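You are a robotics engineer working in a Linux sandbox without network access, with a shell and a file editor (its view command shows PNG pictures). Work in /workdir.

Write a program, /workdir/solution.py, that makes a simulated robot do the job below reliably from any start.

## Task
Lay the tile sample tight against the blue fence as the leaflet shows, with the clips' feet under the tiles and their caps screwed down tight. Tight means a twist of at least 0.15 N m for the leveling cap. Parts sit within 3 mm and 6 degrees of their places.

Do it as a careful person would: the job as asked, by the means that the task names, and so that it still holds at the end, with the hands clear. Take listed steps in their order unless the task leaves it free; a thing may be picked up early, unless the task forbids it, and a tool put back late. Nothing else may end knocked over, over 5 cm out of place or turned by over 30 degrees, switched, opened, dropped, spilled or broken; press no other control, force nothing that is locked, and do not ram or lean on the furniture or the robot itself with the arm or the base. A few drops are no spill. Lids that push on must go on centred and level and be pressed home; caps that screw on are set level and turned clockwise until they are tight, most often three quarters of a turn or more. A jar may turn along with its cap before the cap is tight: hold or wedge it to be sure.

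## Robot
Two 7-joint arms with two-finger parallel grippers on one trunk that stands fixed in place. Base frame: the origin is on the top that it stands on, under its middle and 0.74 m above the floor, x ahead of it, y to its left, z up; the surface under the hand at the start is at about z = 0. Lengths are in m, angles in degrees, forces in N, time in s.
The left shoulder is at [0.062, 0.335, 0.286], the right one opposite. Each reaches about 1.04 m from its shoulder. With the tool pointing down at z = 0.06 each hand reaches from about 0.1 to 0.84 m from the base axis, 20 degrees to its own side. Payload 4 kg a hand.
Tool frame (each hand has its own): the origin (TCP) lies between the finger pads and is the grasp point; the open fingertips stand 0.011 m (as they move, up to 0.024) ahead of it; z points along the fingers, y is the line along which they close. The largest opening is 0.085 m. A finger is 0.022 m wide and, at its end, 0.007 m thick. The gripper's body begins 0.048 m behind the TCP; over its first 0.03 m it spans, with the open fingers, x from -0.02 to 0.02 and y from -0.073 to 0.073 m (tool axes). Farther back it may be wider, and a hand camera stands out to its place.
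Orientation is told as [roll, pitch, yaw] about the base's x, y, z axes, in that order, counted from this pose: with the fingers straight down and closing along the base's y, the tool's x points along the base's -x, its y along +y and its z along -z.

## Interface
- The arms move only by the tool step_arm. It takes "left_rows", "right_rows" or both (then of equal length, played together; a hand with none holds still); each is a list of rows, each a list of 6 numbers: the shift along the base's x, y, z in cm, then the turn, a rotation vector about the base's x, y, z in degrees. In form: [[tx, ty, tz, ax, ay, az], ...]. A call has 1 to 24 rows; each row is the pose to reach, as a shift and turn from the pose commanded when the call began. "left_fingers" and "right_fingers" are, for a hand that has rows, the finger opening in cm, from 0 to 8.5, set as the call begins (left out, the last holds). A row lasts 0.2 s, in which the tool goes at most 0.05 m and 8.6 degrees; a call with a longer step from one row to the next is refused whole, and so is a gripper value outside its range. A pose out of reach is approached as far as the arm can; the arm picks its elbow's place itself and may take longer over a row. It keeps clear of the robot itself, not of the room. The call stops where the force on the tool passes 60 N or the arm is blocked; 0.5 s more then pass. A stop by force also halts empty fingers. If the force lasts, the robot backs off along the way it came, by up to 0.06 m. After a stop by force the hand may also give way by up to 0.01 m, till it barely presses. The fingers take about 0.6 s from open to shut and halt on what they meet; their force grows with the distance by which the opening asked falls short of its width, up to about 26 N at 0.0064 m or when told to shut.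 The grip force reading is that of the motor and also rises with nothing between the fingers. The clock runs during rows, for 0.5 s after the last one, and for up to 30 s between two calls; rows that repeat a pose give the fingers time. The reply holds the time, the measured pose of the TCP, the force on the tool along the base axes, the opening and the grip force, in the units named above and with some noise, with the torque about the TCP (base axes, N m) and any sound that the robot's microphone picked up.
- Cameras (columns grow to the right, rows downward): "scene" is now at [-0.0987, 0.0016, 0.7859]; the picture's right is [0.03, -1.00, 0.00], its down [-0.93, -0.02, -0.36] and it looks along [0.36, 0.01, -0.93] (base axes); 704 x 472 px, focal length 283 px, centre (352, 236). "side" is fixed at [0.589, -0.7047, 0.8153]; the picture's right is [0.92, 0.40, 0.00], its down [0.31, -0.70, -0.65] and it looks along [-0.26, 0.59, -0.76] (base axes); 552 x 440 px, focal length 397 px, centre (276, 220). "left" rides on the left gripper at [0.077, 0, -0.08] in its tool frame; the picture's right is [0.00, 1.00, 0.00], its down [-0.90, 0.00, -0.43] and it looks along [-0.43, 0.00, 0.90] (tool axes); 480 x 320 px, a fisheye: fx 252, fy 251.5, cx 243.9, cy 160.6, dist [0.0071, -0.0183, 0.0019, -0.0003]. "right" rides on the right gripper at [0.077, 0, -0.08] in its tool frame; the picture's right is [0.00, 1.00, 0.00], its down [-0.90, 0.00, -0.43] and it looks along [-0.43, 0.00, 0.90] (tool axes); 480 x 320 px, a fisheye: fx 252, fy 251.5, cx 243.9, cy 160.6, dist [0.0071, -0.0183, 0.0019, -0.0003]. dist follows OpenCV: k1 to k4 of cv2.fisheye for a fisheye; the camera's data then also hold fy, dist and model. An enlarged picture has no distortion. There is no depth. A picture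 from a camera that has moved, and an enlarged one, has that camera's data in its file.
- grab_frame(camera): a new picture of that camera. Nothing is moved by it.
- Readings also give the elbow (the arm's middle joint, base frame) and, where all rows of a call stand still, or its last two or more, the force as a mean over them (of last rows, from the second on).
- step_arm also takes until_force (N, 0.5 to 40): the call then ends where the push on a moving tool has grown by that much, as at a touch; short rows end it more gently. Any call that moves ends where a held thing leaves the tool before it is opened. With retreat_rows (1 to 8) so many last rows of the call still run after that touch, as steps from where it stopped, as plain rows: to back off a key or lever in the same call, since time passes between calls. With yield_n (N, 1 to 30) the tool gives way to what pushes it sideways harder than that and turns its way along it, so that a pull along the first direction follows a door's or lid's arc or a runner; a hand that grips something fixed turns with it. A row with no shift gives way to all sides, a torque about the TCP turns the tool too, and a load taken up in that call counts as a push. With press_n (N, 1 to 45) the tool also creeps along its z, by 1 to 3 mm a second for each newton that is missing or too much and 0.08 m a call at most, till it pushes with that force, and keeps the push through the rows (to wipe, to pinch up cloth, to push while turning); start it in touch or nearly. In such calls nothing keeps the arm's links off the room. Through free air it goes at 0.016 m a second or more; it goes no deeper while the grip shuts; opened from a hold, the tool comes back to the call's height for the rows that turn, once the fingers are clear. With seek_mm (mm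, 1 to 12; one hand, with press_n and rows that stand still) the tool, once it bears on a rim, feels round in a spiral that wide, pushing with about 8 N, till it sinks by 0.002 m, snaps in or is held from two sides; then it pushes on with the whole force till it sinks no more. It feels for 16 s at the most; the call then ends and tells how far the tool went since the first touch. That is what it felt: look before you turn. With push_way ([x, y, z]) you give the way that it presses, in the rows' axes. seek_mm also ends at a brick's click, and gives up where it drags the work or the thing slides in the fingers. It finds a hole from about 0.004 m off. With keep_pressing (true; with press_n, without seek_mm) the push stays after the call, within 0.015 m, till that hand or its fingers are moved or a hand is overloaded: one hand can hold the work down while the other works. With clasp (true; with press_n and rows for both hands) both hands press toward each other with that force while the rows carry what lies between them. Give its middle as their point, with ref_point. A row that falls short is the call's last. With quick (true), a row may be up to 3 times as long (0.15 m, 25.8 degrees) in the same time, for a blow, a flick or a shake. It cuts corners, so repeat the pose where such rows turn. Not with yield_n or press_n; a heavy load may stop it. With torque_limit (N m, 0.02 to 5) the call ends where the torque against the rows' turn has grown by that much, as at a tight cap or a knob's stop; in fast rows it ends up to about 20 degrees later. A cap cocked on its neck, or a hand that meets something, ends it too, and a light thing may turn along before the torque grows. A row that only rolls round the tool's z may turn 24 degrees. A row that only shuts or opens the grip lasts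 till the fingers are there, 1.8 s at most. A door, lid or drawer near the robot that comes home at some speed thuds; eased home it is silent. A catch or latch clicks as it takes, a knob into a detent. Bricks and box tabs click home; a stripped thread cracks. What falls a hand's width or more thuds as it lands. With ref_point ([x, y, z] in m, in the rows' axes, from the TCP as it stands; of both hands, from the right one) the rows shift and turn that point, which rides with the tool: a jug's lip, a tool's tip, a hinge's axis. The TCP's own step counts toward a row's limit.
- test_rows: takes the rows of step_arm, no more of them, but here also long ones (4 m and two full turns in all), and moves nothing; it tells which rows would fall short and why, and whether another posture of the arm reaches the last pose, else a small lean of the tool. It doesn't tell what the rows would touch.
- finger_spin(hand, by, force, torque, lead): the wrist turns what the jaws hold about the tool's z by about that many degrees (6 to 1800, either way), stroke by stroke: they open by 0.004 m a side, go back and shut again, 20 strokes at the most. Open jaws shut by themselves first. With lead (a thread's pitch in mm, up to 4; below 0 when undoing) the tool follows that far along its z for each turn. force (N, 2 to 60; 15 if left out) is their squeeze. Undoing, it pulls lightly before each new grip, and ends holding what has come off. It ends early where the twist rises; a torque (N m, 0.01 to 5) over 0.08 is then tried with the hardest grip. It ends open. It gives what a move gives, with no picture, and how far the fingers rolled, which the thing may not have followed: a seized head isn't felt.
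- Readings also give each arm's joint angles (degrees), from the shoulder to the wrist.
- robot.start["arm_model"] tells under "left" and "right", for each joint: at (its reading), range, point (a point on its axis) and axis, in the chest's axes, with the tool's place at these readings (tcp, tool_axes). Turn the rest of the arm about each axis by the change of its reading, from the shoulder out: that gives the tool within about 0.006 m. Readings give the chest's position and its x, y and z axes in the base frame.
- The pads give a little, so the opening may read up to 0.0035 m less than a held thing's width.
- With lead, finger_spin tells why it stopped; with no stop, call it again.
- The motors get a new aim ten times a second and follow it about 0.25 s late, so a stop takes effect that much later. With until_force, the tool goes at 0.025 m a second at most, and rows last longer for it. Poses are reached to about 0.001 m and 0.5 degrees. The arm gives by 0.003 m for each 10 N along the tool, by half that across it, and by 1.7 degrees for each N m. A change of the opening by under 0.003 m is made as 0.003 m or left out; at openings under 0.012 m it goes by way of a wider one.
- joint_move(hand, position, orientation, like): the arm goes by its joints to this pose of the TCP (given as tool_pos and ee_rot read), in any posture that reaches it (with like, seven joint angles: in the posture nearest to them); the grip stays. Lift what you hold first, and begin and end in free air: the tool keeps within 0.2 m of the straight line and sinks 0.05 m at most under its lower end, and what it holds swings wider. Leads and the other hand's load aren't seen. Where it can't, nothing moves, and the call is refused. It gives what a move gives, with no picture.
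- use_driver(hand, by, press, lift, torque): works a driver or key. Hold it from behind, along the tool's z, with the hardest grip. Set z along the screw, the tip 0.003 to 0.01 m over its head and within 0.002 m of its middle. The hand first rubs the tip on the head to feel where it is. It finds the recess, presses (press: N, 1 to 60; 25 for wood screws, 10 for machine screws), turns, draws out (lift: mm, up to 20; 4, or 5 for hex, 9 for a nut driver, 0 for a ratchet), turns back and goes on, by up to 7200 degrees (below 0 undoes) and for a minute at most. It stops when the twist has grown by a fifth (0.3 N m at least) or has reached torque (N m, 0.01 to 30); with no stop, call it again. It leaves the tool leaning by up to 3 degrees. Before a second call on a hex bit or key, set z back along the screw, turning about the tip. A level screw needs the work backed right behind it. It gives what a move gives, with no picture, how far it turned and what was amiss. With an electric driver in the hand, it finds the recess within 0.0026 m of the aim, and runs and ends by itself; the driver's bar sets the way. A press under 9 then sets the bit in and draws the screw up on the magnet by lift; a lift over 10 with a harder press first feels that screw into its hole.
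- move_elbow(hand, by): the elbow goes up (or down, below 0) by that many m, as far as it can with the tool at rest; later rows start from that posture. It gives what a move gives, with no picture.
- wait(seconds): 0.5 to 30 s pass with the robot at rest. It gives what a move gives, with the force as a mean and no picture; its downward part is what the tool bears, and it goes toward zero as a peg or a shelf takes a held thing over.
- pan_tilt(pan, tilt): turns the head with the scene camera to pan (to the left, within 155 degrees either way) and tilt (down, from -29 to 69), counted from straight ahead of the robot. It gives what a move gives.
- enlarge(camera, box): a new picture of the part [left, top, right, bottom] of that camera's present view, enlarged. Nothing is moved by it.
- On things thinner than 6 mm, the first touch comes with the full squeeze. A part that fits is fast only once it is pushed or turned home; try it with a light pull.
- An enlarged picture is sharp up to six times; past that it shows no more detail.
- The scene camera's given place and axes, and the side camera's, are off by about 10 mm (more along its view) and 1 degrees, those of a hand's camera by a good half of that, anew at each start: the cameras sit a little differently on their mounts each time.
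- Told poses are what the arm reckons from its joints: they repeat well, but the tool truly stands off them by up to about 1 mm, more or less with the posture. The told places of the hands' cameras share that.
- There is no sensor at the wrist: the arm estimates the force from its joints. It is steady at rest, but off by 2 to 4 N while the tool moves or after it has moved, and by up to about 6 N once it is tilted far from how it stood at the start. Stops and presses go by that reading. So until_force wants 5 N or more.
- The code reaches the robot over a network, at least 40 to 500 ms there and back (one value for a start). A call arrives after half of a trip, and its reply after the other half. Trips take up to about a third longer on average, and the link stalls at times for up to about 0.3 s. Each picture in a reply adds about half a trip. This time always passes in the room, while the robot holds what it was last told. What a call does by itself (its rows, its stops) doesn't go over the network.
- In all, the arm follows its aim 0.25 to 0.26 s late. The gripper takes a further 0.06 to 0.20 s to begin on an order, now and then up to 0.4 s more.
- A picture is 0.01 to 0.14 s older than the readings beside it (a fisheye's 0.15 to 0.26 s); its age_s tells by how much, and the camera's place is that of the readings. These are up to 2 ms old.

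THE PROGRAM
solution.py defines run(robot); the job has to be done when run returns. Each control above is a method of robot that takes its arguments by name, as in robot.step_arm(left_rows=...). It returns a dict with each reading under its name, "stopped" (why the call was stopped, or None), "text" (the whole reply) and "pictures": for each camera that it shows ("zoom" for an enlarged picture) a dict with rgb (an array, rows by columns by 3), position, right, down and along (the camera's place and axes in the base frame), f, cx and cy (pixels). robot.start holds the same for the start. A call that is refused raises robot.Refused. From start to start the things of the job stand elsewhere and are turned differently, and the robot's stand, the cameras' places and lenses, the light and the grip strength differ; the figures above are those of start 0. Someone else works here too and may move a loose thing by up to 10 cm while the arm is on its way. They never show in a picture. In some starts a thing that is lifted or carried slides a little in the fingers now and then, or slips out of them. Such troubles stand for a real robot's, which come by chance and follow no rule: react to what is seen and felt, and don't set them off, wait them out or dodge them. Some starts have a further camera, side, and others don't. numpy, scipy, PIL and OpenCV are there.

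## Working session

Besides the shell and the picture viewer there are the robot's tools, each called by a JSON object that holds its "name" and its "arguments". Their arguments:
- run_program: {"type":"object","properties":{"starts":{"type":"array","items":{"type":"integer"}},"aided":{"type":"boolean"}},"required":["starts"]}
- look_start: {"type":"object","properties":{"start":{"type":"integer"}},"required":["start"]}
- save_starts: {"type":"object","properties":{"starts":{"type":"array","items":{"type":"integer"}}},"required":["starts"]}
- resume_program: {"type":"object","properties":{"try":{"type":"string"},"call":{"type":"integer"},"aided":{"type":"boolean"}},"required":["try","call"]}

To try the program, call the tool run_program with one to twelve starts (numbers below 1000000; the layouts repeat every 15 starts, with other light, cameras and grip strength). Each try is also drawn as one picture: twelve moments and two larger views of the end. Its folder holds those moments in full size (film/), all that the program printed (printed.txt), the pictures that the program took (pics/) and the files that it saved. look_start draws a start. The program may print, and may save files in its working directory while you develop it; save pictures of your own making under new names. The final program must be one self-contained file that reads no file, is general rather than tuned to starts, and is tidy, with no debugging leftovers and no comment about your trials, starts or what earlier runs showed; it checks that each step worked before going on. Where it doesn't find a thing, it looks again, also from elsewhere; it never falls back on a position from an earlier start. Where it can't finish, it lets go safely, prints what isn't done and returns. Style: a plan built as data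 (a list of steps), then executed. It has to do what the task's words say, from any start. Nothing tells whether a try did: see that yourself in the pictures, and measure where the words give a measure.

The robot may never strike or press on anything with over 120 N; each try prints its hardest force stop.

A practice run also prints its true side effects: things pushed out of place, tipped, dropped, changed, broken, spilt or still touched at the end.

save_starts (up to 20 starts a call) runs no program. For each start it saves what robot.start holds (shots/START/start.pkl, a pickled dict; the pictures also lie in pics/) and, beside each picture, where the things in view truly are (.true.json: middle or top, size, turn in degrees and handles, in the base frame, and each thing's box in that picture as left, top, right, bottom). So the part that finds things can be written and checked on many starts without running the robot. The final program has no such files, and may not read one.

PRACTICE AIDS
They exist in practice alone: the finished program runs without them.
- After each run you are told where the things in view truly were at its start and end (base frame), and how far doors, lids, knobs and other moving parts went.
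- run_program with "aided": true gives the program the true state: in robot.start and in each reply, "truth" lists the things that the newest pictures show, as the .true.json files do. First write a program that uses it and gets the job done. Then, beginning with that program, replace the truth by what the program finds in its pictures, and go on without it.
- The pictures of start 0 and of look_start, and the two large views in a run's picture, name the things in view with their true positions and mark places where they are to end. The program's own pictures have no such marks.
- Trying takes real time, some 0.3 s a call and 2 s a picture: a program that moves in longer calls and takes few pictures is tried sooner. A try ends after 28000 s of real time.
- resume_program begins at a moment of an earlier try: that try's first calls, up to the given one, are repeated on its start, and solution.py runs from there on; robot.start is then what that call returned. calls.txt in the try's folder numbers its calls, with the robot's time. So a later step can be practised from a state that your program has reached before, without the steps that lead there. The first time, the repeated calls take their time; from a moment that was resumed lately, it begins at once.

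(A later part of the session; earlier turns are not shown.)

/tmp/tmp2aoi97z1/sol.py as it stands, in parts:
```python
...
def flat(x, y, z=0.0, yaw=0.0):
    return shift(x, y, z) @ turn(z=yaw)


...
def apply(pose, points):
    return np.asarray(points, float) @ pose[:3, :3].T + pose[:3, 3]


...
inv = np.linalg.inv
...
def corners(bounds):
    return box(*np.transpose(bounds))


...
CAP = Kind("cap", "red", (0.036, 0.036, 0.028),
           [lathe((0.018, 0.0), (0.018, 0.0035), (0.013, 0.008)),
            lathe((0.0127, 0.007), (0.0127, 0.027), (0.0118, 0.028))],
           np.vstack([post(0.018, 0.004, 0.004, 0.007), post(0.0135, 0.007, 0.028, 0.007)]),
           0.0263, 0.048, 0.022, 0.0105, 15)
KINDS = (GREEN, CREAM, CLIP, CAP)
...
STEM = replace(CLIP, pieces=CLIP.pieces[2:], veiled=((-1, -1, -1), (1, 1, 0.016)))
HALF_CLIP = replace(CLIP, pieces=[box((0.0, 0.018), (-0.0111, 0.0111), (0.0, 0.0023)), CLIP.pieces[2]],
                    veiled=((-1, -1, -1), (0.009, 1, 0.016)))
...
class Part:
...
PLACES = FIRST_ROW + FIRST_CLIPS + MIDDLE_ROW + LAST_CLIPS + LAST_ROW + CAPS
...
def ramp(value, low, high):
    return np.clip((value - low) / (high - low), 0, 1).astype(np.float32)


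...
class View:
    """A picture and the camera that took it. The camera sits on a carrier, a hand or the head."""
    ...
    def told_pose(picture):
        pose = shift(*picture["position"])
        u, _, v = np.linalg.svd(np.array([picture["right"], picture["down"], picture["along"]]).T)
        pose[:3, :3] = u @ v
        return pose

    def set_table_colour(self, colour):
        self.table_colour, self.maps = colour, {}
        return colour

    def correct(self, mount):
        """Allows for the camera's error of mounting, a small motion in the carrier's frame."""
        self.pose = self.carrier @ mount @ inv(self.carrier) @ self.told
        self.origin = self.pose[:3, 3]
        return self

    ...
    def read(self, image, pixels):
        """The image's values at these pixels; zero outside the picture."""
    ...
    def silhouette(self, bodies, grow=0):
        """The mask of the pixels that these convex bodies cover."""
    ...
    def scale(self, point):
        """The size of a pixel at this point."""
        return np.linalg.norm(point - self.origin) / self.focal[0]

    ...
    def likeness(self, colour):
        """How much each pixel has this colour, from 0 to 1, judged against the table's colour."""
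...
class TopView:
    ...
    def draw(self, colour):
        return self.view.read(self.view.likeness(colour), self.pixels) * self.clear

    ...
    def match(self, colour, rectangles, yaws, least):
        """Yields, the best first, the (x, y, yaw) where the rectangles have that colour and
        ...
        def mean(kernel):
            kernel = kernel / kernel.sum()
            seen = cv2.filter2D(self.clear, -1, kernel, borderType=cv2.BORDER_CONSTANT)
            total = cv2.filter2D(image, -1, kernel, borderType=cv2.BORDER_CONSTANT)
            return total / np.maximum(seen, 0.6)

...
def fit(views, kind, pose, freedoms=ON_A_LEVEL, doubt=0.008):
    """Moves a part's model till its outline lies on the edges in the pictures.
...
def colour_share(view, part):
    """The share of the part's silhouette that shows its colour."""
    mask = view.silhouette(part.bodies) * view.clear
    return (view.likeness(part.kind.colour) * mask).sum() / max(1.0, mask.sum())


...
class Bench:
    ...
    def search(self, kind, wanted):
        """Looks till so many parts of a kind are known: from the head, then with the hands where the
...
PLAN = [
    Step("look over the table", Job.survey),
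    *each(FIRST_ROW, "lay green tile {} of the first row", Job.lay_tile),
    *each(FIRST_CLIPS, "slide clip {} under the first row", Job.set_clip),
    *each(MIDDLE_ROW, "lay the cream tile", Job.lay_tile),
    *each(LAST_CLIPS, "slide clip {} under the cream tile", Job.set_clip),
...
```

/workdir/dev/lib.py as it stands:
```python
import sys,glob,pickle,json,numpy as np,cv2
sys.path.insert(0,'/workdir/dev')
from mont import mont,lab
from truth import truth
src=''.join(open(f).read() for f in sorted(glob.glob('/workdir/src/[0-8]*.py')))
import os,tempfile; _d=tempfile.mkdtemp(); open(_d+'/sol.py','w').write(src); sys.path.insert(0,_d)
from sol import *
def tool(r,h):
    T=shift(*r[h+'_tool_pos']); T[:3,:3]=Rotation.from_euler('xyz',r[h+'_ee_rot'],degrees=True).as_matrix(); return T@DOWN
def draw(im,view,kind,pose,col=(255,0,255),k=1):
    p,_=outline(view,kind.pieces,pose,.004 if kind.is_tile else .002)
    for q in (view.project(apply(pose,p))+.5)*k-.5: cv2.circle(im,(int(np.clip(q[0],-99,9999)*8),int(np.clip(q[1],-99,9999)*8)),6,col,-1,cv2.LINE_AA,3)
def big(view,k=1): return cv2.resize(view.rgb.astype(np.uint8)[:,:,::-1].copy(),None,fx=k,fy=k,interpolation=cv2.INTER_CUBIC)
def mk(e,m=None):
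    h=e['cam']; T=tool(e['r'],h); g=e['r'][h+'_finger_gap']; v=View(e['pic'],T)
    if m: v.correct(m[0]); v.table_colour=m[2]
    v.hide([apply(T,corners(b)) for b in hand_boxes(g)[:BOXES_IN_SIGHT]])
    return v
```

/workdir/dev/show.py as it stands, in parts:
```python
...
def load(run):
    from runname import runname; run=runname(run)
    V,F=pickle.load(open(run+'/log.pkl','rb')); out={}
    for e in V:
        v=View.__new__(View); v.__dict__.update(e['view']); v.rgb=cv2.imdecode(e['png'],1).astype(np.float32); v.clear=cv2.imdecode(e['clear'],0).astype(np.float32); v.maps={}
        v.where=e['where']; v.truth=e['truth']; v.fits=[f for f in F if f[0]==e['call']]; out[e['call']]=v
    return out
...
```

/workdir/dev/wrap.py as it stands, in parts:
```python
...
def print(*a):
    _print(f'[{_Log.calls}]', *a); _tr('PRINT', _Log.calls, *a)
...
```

```bash
cd /workdir; python3 - <<'EOF'
import cv2,numpy as np
ims=[cv2.resize(cv2.imread(f'runs/039_start33/pics/{n}.png'),None,fx=1.5,fy=1.5) for n in ('695_left','713_left','731_left','801_left')]
cv2.imwrite('v/a.png',np.vstack([np.hstack(ims[:2]),np.hstack(ims[2:])]))
EOF
cat runs/039_start33/pics/695_left.json | head -c 700; ls runs/039_start33/*.pkl | head -30; cat dev/show.py | head -30
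```

```text
{"position": [0.3953, -0.0215, 0.1862], "right": [0.2549, -0.967, 0.0023], "down": [-0.8721, -0.2289, 0.4325], "along": [-0.4177, -0.1122, -0.9016], "f": 252.0, "cx": 243.9, "cy": 160.6, "fy": 251.5, "dist": [0.0071, -0.0183, 0.0019, -0.0003], "model": "fisheye", "age_s": 0.202}runs/039_start33/state_0.pkl
runs/039_start33/state_118.pkl
runs/039_start33/state_150.pkl
runs/039_start33/state_215.pkl
runs/039_start33/state_237.pkl
runs/039_start33/state_275.pkl
runs/039_start33/state_297.pkl
runs/039_start33/state_338.pkl
runs/039_start33/state_374.pkl
runs/039_start33/state_434.pkl
runs/039_start33/state_474.pkl
runs/039_start33/state_483.pkl
runs/039_start33/state_541.pkl
runs/039_start33/state_578.pkl
runs/039_start33/state_620.pkl
runs/039_start33/state_65.pkl
runs/039_start33/state_70.pkl
runs/039_start33/state_783.pkl
runs/039_start33/state_857.pkl
runs/039_start33/state_86.pkl
from lib import *
def load(run):
    from runname import runname; run=runname(run)
    V,F=pickle.load(open(run+'/log.pkl','rb')); out={}
    for e in V:
        v=View.__new__(View); v.__dict__.update(e['view']); v.rgb=cv2.imdecode(e['png'],1).astype(np.float32); v.clear=cv2.imdecode(e['clear'],0).astype(np.float32); v.maps={}
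        v.where=e['where']; v.truth=e['truth']; v.fits=[f for f in F if f[0]==e['call']]; out[e['call']]=v
    return out
KS=(*KINDS, STEM, HALF_CLIP)
def render(v,k=1,init=True):
    im=big(v,k); m=cv2.resize(v.clear,None,fx=k,fy=k)<.5; im[m]=(im[m]*.6+[40,0,0]).astype(np.uint8)
    for f in v.fits:
        if init: draw(im,v,KS[f[1]],f[2],(255,255,0),k)
        draw(im,v,KS[f[1]],f[3],k=k)
    return im
if __name__=='__main__':
    V=load(sys.argv[1])
    if len(sys.argv)<3:
        print([(c,v.where.split('>')[-3:-1]) for c,v in V.items()]); sys.exit()
    sel=eval(sys.argv[2]) if sys.argv[2][0] in '[r(' else [c for c,v in V.items() if sys.argv[2] in v.where]
    mont([lab(render(V[c]),c) for c in sel if c in V],'/workdir/v/a.png',int(sys.argv[3]) if len(sys.argv)>3 else 3,int(sys.argv[4]) if len(sys.argv)>4 else None)
```

View /workdir/v/a.png

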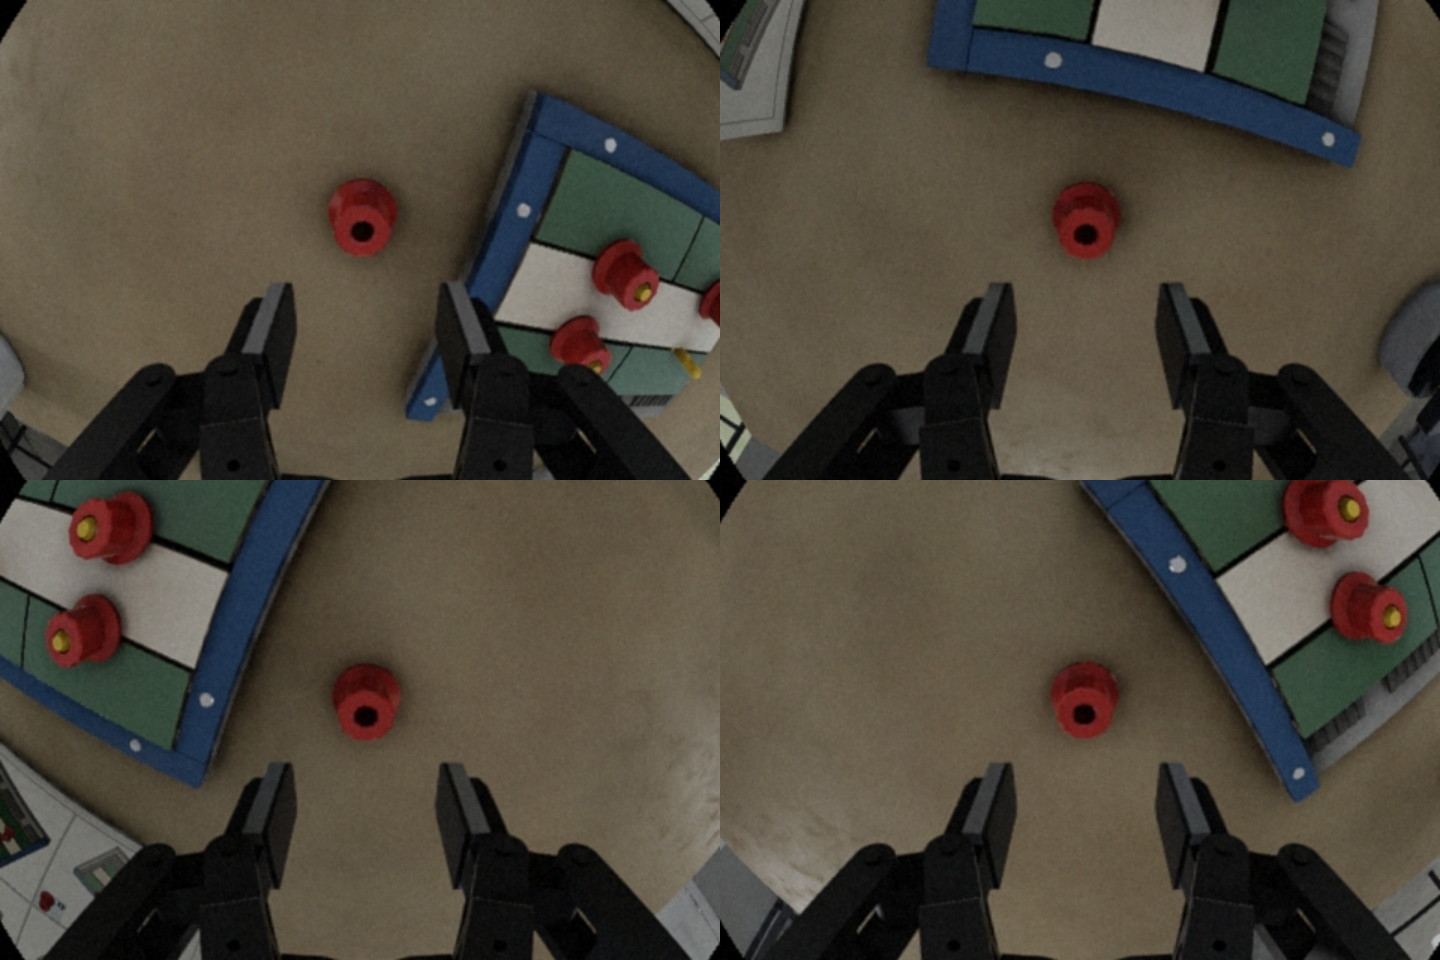

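```bash
cd /workdir; cat > dev/replay.py <<'EOF'
from lib import *
import sol
KS=(*KINDS, STEM, HALF_CLIP)
def state(run,call):
    class U(pickle.Unpickler):
        def persistent_load(s,i):
            k,_,v=i.partition(' ')
            return None if i=='robot' else getattr(sol,v) if k=='class' else PLAN[int(v)] if k=='step' else PLACES[int(v)] if k=='place' else KS[int(i)]
    return U(open(f'/workdir/runs/{run}/state_{call}.pkl','rb')).load()[2]
def picview(run,name,arm):
    p=json.load(open(f'/workdir/runs/{run}/pics/{name}.json')); p['rgb']=cv2.imread(f'/workdir/runs/{run}/pics/{name}.png')[:,:,::-1].copy()
    told=View.told_pose(p); v=View(p,told@inv(arm.camera),told).correct(arm.mount); v.set_table_colour(arm.table_colour); return v
EOF
cat > /tmp/t.py <<'EOF'
import sys; sys.path.insert(0,'/workdir/dev')
from replay import *
d=state('039_start33',620); arm=d['arms'][0]; print(arm.table_colour,d['arms'][1].table_colour)
out=[]
for n in ('695_left','713_left','731_left','801_left'):
    v=picview('039_start33',n,arm); f=fit([v],CAP,flat(.321,-.039)); p=Part(CAP,f.pose)
    body=[apply(p.pose,corners(CAP.bounds))]; ring=(v.silhouette(body,round(.016/v.scale(p.middle)))-v.silhouette(body,1))
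    print(n,round(f.agreement,2),round(colour_share(v,p),2),(v.likeness('table')*ring).sum()/ring.sum(), np.median(v.rgb[ring>0],0))
    im=big(v); draw(im,v,CAP,f.pose)
    out.append(np.vstack([im]+[cv2.cvtColor((v.likeness(c)*255).astype(np.uint8),cv2.COLOR_GRAY2BGR) for c in ('table','red')]))
cv2.imwrite('/workdir/v/a.png',np.hstack(out[:3]))
EOF
python3 /tmp/t.py
```

```text
[90.97266  81.390625 62.746094] [98.91211 85.63672 64.88281]
695_left 0.59 1.0 0.9819356170148481 [93. 82. 63.]
713_left 0.57 1.0 0.975996764779788 [88. 78. 61.]
731_left 0.65 1.0 0.9781005859375 [91. 80. 62.]
801_left 0.66 1.0 0.9840131307385631 [96. 84. 66.]
```

View /workdir/v/a.png

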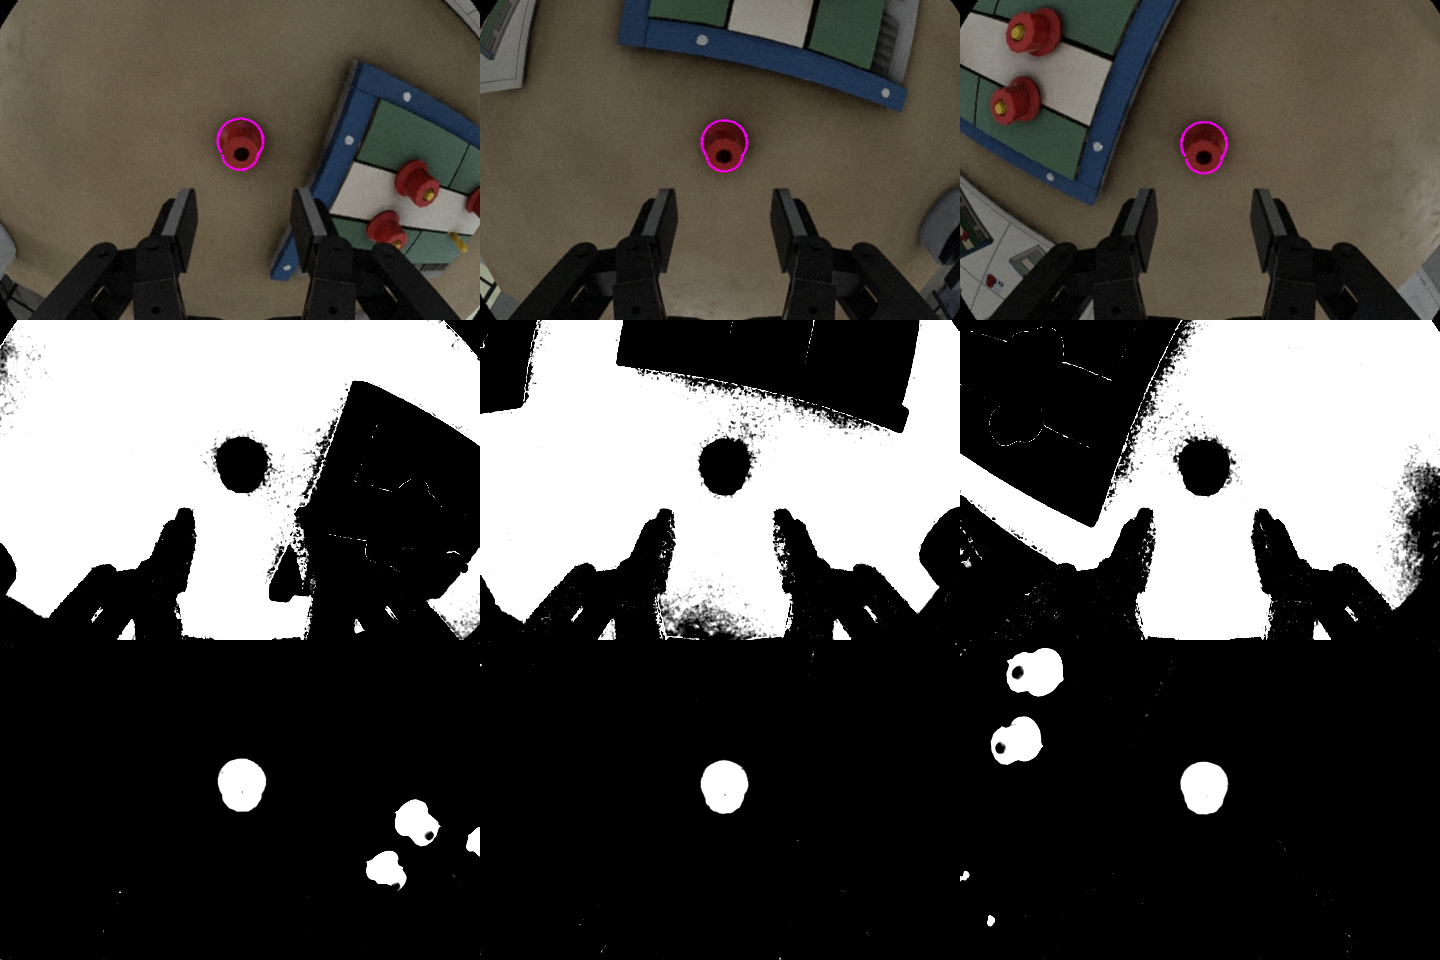

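```bash
cd /workdir; cat > /tmp/h.py <<'EOF'
import re,glob,numpy as np
from scipy.spatial.transform import Rotation as R
rows=[]
for f in glob.glob('/workdir/runs/03[0-9]_*/trace.txt'):
    L=open(f).read().split('\n'); last=None; g=None
    for i,l in enumerate(L):
        m=re.search(r'\[(-?[\d.]+), (-?[\d.]+), (-?[\d.]+)\] \[(-?[\d.]+), (-?[\d.]+), (-?[\d.]+)\] F',l)
        if l.startswith('TAKE'): plain='slant 0 ' in l and 'lean 0 ' in l
        if m:
            p=np.array(m.groups(),float)
            if 'take>fingers' in l and plain: g=(last,p)
            last=p
        m=re.match(r'\s+fit (cap|clip) agree ([\d.]+) sight ([\d.]+) moved (\[.*?\]) \[.*?\] err (\[.*?\])',l)
        if m and g and 'carry' in L[i-1]:
            a,b=g; g=None
            R0=R.from_euler('z',a[5],degrees=True).inv(); R1=R.from_euler('z',last[5],degrees=True).inv()
            d=R0.apply((b-a)[:3]*1000); mv=R1.apply(eval(m[4])); err=R1.apply(eval(m[5]))
            if abs(err-mv).max()<3: rows.append([m[1]=='cap',*d,*(err-mv),*err])
A=np.array(rows,float)
for k in (1,0):
    B=A[A[:,0]==k]; print('cap' if k else 'clip',len(B))
    for j,n in enumerate('xyz'):
        d,e,f=B[:,1+j],B[:,4+j],B[:,7+j]
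        print(n,'move on closing %.2f+-%.2f'%(d.mean(),d.std()),'prior err %.2f+-%.2f'%(e.mean(),e.std()),'slope %.2f'%np.polyfit(d,e,1)[0],'if after: %.2f+-%.2f'%((e-d).mean(),(e-d).std()),'fit err %.2f+-%.2f'%(f.mean(),f.std()))
EOF
python3 /tmp/h.py; cat dev/regress.py | head -30; ls -la runs/03[5-9]*/log.pkl runs/030*/log.pkl | awk '{print $5,$9}'
```

```text
cap 77
x move on closing -0.03+-0.14 prior err -0.06+-0.67 slope 0.77 if after: -0.03+-0.66 fit err 0.10+-0.64
y move on closing -0.01+-0.24 prior err 0.08+-0.47 slope -0.24 if after: 0.09+-0.55 fit err 0.45+-0.53
z move on closing 0.22+-0.31 prior err 0.08+-0.61 slope 1.03 if after: -0.14+-0.52 fit err 0.05+-0.56
clip 108
x move on closing -0.01+-0.18 prior err -0.09+-0.75 slope 1.26 if after: -0.08+-0.72 fit err 0.12+-0.70
y move on closing 0.01+-0.23 prior err -0.08+-0.48 slope -0.06 if after: -0.09+-0.54 fit err 0.10+-0.58
z move on closing 0.20+-0.36 prior err -0.07+-0.70 slope 0.45 if after: -0.27+-0.71 fit err -0.10+-0.69
# re-runs the logged fits with the present code
from show import *
import collections
KN={'short green floor tile':GREEN,'long cream floor tile':CREAM,'leveling clip':CLIP,'leveling cap':CAP}
st=collections.defaultdict(list)
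for run in sys.argv[2:]:
    for c,v in load(run).items():
        w=v.where.split('>'); w=next((x for x in ('inspect_tiles','take','carry','look','overview','reach_cap','set_clip') if x in w),w[-1])
        for _,k,p0,p1,ag,si,a,kw in v.fits:
            kind=KS[k]
            if sys.argv[1] not in kind.name or not v.truth: continue
            r=fit([v],kind,p0,*a,**kw); m=apply(r.pose,kind.middle)
            T=[t for t in v.truth if t['name'] in KN and KN[t['name']].name==kind.name]
            e=min([np.linalg.norm((t['centre']-m)[:2]) for t in T],default=9)
            ok=e<(.004 if w!='overview' else .008)
            st[w,kind.name,ok].append((r.agreement,r.good))
            if (ok and w not in('look','overview') and r.agreement<min(.7,ag-.1)) or (not ok and r.good and e<.1 and abs(apply(r.pose,kind.middle)[2]-min(T,key=lambda t:np.linalg.norm(t['centre']-m))['centre'][2])<.008): print(run,c,w,kind.name,'ok' if ok else 'FALSE',round(e*1000,1),'was %.2f now %.2f sight %.2f'%(ag,r.agreement,r.in_sight))
for k in sorted(st): a=np.array(st[k]); print(k,len(a),'good %.2f'%a[:,1].mean(),np.percentile(a[:,0],[0,5,25,50,95]).round(2))
35541697 runs/030_start1/log.pkl
30312083 runs/030_start12/log.pkl
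20172585 runs/030_start7/log.pkl
25004836 runs/030_start8/log.pkl
29634691 runs/030_start9/log.pkl
27882905 runs/035_start20/log.pkl
25770235 runs/035_start21/log.pkl
27873684 runs/035_start23/log.pkl
27443401 runs/035_start25/log.pkl
27417661 runs/035_start26/log.pkl
660201 runs/036_start21/log.pkl
2327823 runs/037_start21/log.pkl
456839 runs/038_start20/log.pkl
24880671 runs/039_start30/log.pkl
27224807 runs/039_start31/log.pkl
25766361 runs/039_start34/log.pkl
```

```bash
cd /workdir; cat > dev/edges.py <<'EOF'
# compares edge finders for clips and caps over the logged fits
from show import *
import sol, collections
from replay import state, picview
KN={'leveling clip':'clip','leveling cap':'cap'}
old=sol.find_edges
def tint(view,colour):
    key=colour+' tint'; view.likeness(colour)
    if key not in view.maps:
        r,g,b=np.moveaxis(cv2.GaussianBlur(view.rgb,(0,0),0.7)/view.table_colour,-1,0)
        view.maps[key]=(r-np.maximum(g,b) if colour=='red' else np.minimum(r,g)-b).astype(np.float32)
    return view.maps[key]
def make(n,lo,hi):
    def f(view,kind,pixels,normals,reach):
        if kind.is_tile: return old(view,kind,pixels,normals,reach)
        keep=view.likeness(kind.colour); t=tint(view,kind.colour)
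        key=(kind.colour,n,lo,hi)
        if key not in view.maps: view.maps[key]=keep*ramp(t/np.maximum(cv2.dilate(t,np.ones((n,n),np.uint8)),1e-3),lo,hi)
        view.maps[kind.colour]=view.maps[key]
        try: return old(view,kind,pixels,normals,reach)
        finally: view.maps[kind.colour]=keep
    return f
V={'old':old,'5/.2/.6':make(5,.2,.6),'7/.2/.5':make(7,.2,.5),'5/.3/.7':make(5,.3,.7)}
st=collections.defaultdict(list)
d=state('039_start33',620)
for name,f in V.items():
    sol.find_edges=f
    print(name,[round(fit([picview('039_start33',n,d['arms'][0])],CAP,flat(.321,-.039)).agreement,2) for n in ('695_left','713_left','731_left','801_left')])
for run in sys.argv[1:]:
    for c,v in load(run).items():
        w=v.where.split('>'); w=next((x for x in ('inspect_cap','inspect_clip','take','carry','look','overview') if x in w),None)
        if not w or not v.truth: continue
        seen=set(); errs=collections.defaultdict(dict)
        for _,k,p0,p1,ag,si,a,kw in v.fits:
            kind=KS[k]
            if kind.is_tile or (w=='carry' and k in seen): continue
            T=[t for t in v.truth if KN.get(t['name'])==kind.name]
            if not T: continue
            t=min(T,key=lambda t:np.linalg.norm(t['centre']-apply(p1,kind.middle)))
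            key=(k,tuple(t['centre']))
            if key in seen or t['tilt']>3 or np.linalg.norm(t['centre']-apply(p1,kind.middle))>.008 or (w=='look' and v.scale(np.array(t['centre']))>.001): continue
            seen|={k,key}
            for name,f in V.items():
                sol.find_edges=f
                r=fit([v],kind,p0,*a,**kw); e=(apply(r.pose,kind.middle)-t['centre'])@v.carrier[:3,:3]*1000
                st[w,('g','c','clip','cap','stem','half')[k],name].append([r.agreement,*e]); errs[name][k]=e
        for name,e in errs.items():
            if 3 in e and 4 in e: st['carry','cap-stem',name].append([1,*(e[3]-e[4])])
        v.maps={}
for k in sorted(st,key=lambda k:k[:2]):
    a=np.array(st[k]); print(k,len(a),'agree',np.percentile(a[:,0],[0,5,50]).round(2),'mean',a[:,1:].mean(0).round(2),'sd',a[:,1:].std(0).round(2))
EOF
time python3 dev/edges.py 35.20 35.21 35.23 35.25 35.26 39.30 39.31 39.34 30.1 30.12 30.7 30.8 30.9
```

```text
old [np.float64(0.59), np.float64(0.57), np.float64(0.65), np.float64(0.66)]
5/.2/.6 [np.float64(0.79), np.float64(0.86), np.float64(0.92), np.float64(0.94)]
7/.2/.5 [np.float64(0.75), np.float64(0.82), np.float64(0.88), np.float64(0.92)]
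5/.3/.7 [np.float64(0.98), np.float64(1.0), np.float64(1.0), np.float64(0.99)]
('carry', 'cap', 'old') 54 agree [0.6  0.72 0.98] mean [-0.16  0.53  0.1 ] sd [0.68 0.53 0.69]
('carry', 'cap', '5/.2/.6') 54 agree [0.6  0.7  0.98] mean [-0.2   0.53  0.1 ] sd [0.69 0.52 0.69]
('carry', 'cap', '7/.2/.5') 54 agree [0.6  0.7  0.98] mean [-0.19  0.53  0.1 ] sd [0.69 0.52 0.69]
('carry', 'cap', '5/.3/.7') 54 agree [0.6  0.7  0.97] mean [-0.23  0.51  0.11] sd [0.7  0.52 0.68]
('carry', 'cap-stem', 'old') 53 agree [1. 1. 1.] mean [0.15 0.09 0.08] sd [0.58 0.41 0.69]
('carry', 'cap-stem', '5/.2/.6') 53 agree [1. 1. 1.] mean [0.08 0.1  0.09] sd [0.57 0.43 0.69]
('carry', 'cap-stem', '7/.2/.5') 53 agree [1. 1. 1.] mean [0.1  0.1  0.08] sd [0.56 0.42 0.69]
('carry', 'cap-stem', '5/.3/.7') 53 agree [1. 1. 1.] mean [0.04 0.09 0.1 ] sd [0.66 0.46 0.69]
('carry', 'clip', 'old') 58 agree [0.62 0.87 0.93] mean [-0.07  0.21  0.21] sd [0.65 0.56 0.51]
('carry', 'clip', '5/.2/.6') 58 agree [0.52 0.86 0.92] mean [-0.15  0.19  0.21] sd [0.65 0.56 0.52]
('carry', 'clip', '7/.2/.5') 58 agree [0.52 0.86 0.92] mean [-0.14  0.19  0.22] sd [0.65 0.57 0.52]
('carry', 'clip', '5/.3/.7') 58 agree [0.5  0.77 0.9 ] mean [-0.22  0.18  0.2 ] sd [0.65 0.57 0.52]
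('carry', 'stem', 'old') 53 agree [0.79 0.83 0.89] mean [-0.29  0.45  0.01] sd [0.63 0.6  0.03]
('carry', 'stem', '5/.2/.6') 53 agree [0.83 0.85 0.91] mean [-0.26  0.43  0.  ] sd [0.63 0.6  0.03]
('carry', 'stem', '7/.2/.5') 53 agree [0.83 0.85 0.91] mean [-0.26  0.43  0.  ] sd [0.62 0.6  0.03]
('carry', 'stem', '5/.3/.7') 53 agree [0.74 0.85 0.9 ] mean [-0.24  0.43  0.  ] sd [0.73 0.6  0.03]
('inspect_cap', 'cap', 'old') 130 agree [0.83 0.9  0.95] mean [-0.2   0.36  0.12] sd [0.72 0.7  0.51]
('inspect_cap', 'cap', '5/.2/.6') 130 agree [0.86 0.91 0.97] mean [-0.49  0.36  0.5 ] sd [0.71 0.69 0.51]
('inspect_cap', 'cap', '7/.2/.5') 130 agree [0.86 0.91 0.97] mean [-0.42  0.36  0.38] sd [0.71 0.7  0.51]
('inspect_cap', 'cap', '5/.3/.7') 130 agree [0.86 0.9  0.97] mean [-0.73  0.36  0.83] sd [0.71 0.69 0.51]
('inspect_clip', 'half', 'old') 59 agree [0.86 0.88 0.98] mean [ 0.19  0.45 -0.01] sd [0.79 0.45 0.04]
('inspect_clip', 'half', '5/.2/.6') 59 agree [0.88 0.97 1.  ] mean [ 0.23  0.45 -0.01] sd [0.84 0.45 0.05]
('inspect_clip', 'half', '7/.2/.5') 59 agree [0.85 0.97 1.  ] mean [ 0.2   0.45 -0.01] sd [0.83 0.46 0.04]
('inspect_clip', 'half', '5/.3/.7') 59 agree [0.85 0.93 1.  ] mean [ 0.26  0.44 -0.01] sd [0.88 0.47 0.05]
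('look', 'cap', 'old') 151 agree [0.61 0.65 0.85] mean [0.18 0.32 0.  ] sd [0.81 0.92 0.07]
('look', 'cap', '5/.2/.6') 151 agree [0.76 0.82 0.97] mean [0.14 0.29 0.  ] sd [0.76 0.88 0.08]
('look', 'cap', '7/.2/.5') 151 agree [0.74 0.79 0.95] mean [0.15 0.29 0.  ] sd [0.76 0.88 0.08]
('look', 'cap', '5/.3/.7') 151 agree [0.78 0.93 0.99] mean [0.1 0.3 0. ] sd [0.74 0.87 0.08]
('look', 'clip', 'old') 89 agree [0.63 0.68 0.88] mean [ 0.16  0.16 -0.02] sd [0.76 0.78 0.18]
('look', 'clip', '5/.2/.6') 89 agree [0.8  0.88 0.95] mean [ 0.08  0.19 -0.  ] sd [0.72 0.71 0.19]
('look', 'clip', '7/.2/.5') 89 agree [0.8  0.89 0.95] mean [ 0.06  0.19 -0.  ] sd [0.72 0.71 0.19]
('look', 'clip', '5/.3/.7') 89 agree [0.79 0.86 0.94] mean [-0.01  0.22  0.02] sd [0.71 0.68 0.21]
('overview', 'cap', 'old') 64 agree [0.7  0.97 1.  ] mean [0.13 0.51 0.  ] sd [1.12 0.93 0.  ]
('overview', 'cap', '5/.2/.6') 64 agree [0.69 0.98 1.  ] mean [0.39 0.43 0.  ] sd [1.11 0.89 0.  ]
('overview', 'cap', '7/.2/.5') 64 agree [0.7  0.97 1.  ] mean [0.35 0.44 0.  ] sd [1.12 0.91 0.  ]
('overview', 'cap', '5/.3/.7') 64 agree [0.65 0.88 1.  ] mean [0.54 0.39 0.  ] sd [1.27 0.94 0.  ]
('overview', 'clip', 'old') 48 agree [0.6  0.68 0.91] mean [0.02 0.53 0.  ] sd [1.17 1.14 0.  ]
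('overview', 'clip', '5/.2/.6') 48 agree [0.55 0.65 0.93] mean [0.18 0.46 0.  ] sd [1.41 1.1  0.  ]
('overview', 'clip', '7/.2/.5') 48 agree [0.59 0.68 0.92] mean [0.21 0.44 0.  ] sd [1.25 1.06 0.  ]
('overview', 'clip', '5/.3/.7') 48 agree [0.5  0.6  0.88] mean [0.22 0.41 0.  ] sd [1.64 1.12 0.  ]
('take', 'cap', 'old') 53 agree [0.81 0.87 0.94] mean [0.3  0.32 0.01] sd [0.75 0.71 0.04]
('take', 'cap', '5/.2/.6') 53 agree [0.82 0.9  0.96] mean [0.23 0.31 0.01] sd [0.75 0.71 0.05]
('take', 'cap', '7/.2/.5') 53 agree [0.82 0.9  0.96] mean [0.25 0.31 0.01] sd [0.76 0.71 0.05]
('take', 'cap', '5/.3/.7') 53 agree [0.86 0.92 0.98] mean [0.16 0.31 0.01] sd [0.76 0.71 0.05]
('take', 'clip', 'old') 59 agree [0.83 0.89 0.99] mean [0.05 0.51 0.01] sd [0.66 0.5  0.21]
('take', 'clip', '5/.2/.6') 59 agree [0.84 0.9  0.99] mean [-0.05  0.48  0.02] sd [0.65 0.51 0.22]
('take', 'clip', '7/.2/.5') 59 agree [0.84 0.91 0.99] mean [-0.07  0.49  0.03] sd [0.65 0.51 0.22]
('take', 'clip', '5/.3/.7') 59 agree [0.83 0.9  0.98] mean [-0.15  0.49  0.04] sd [0.65 0.51 0.23]
real	1m9.535s
user	1m8.704s
sys	0m0.794s
```

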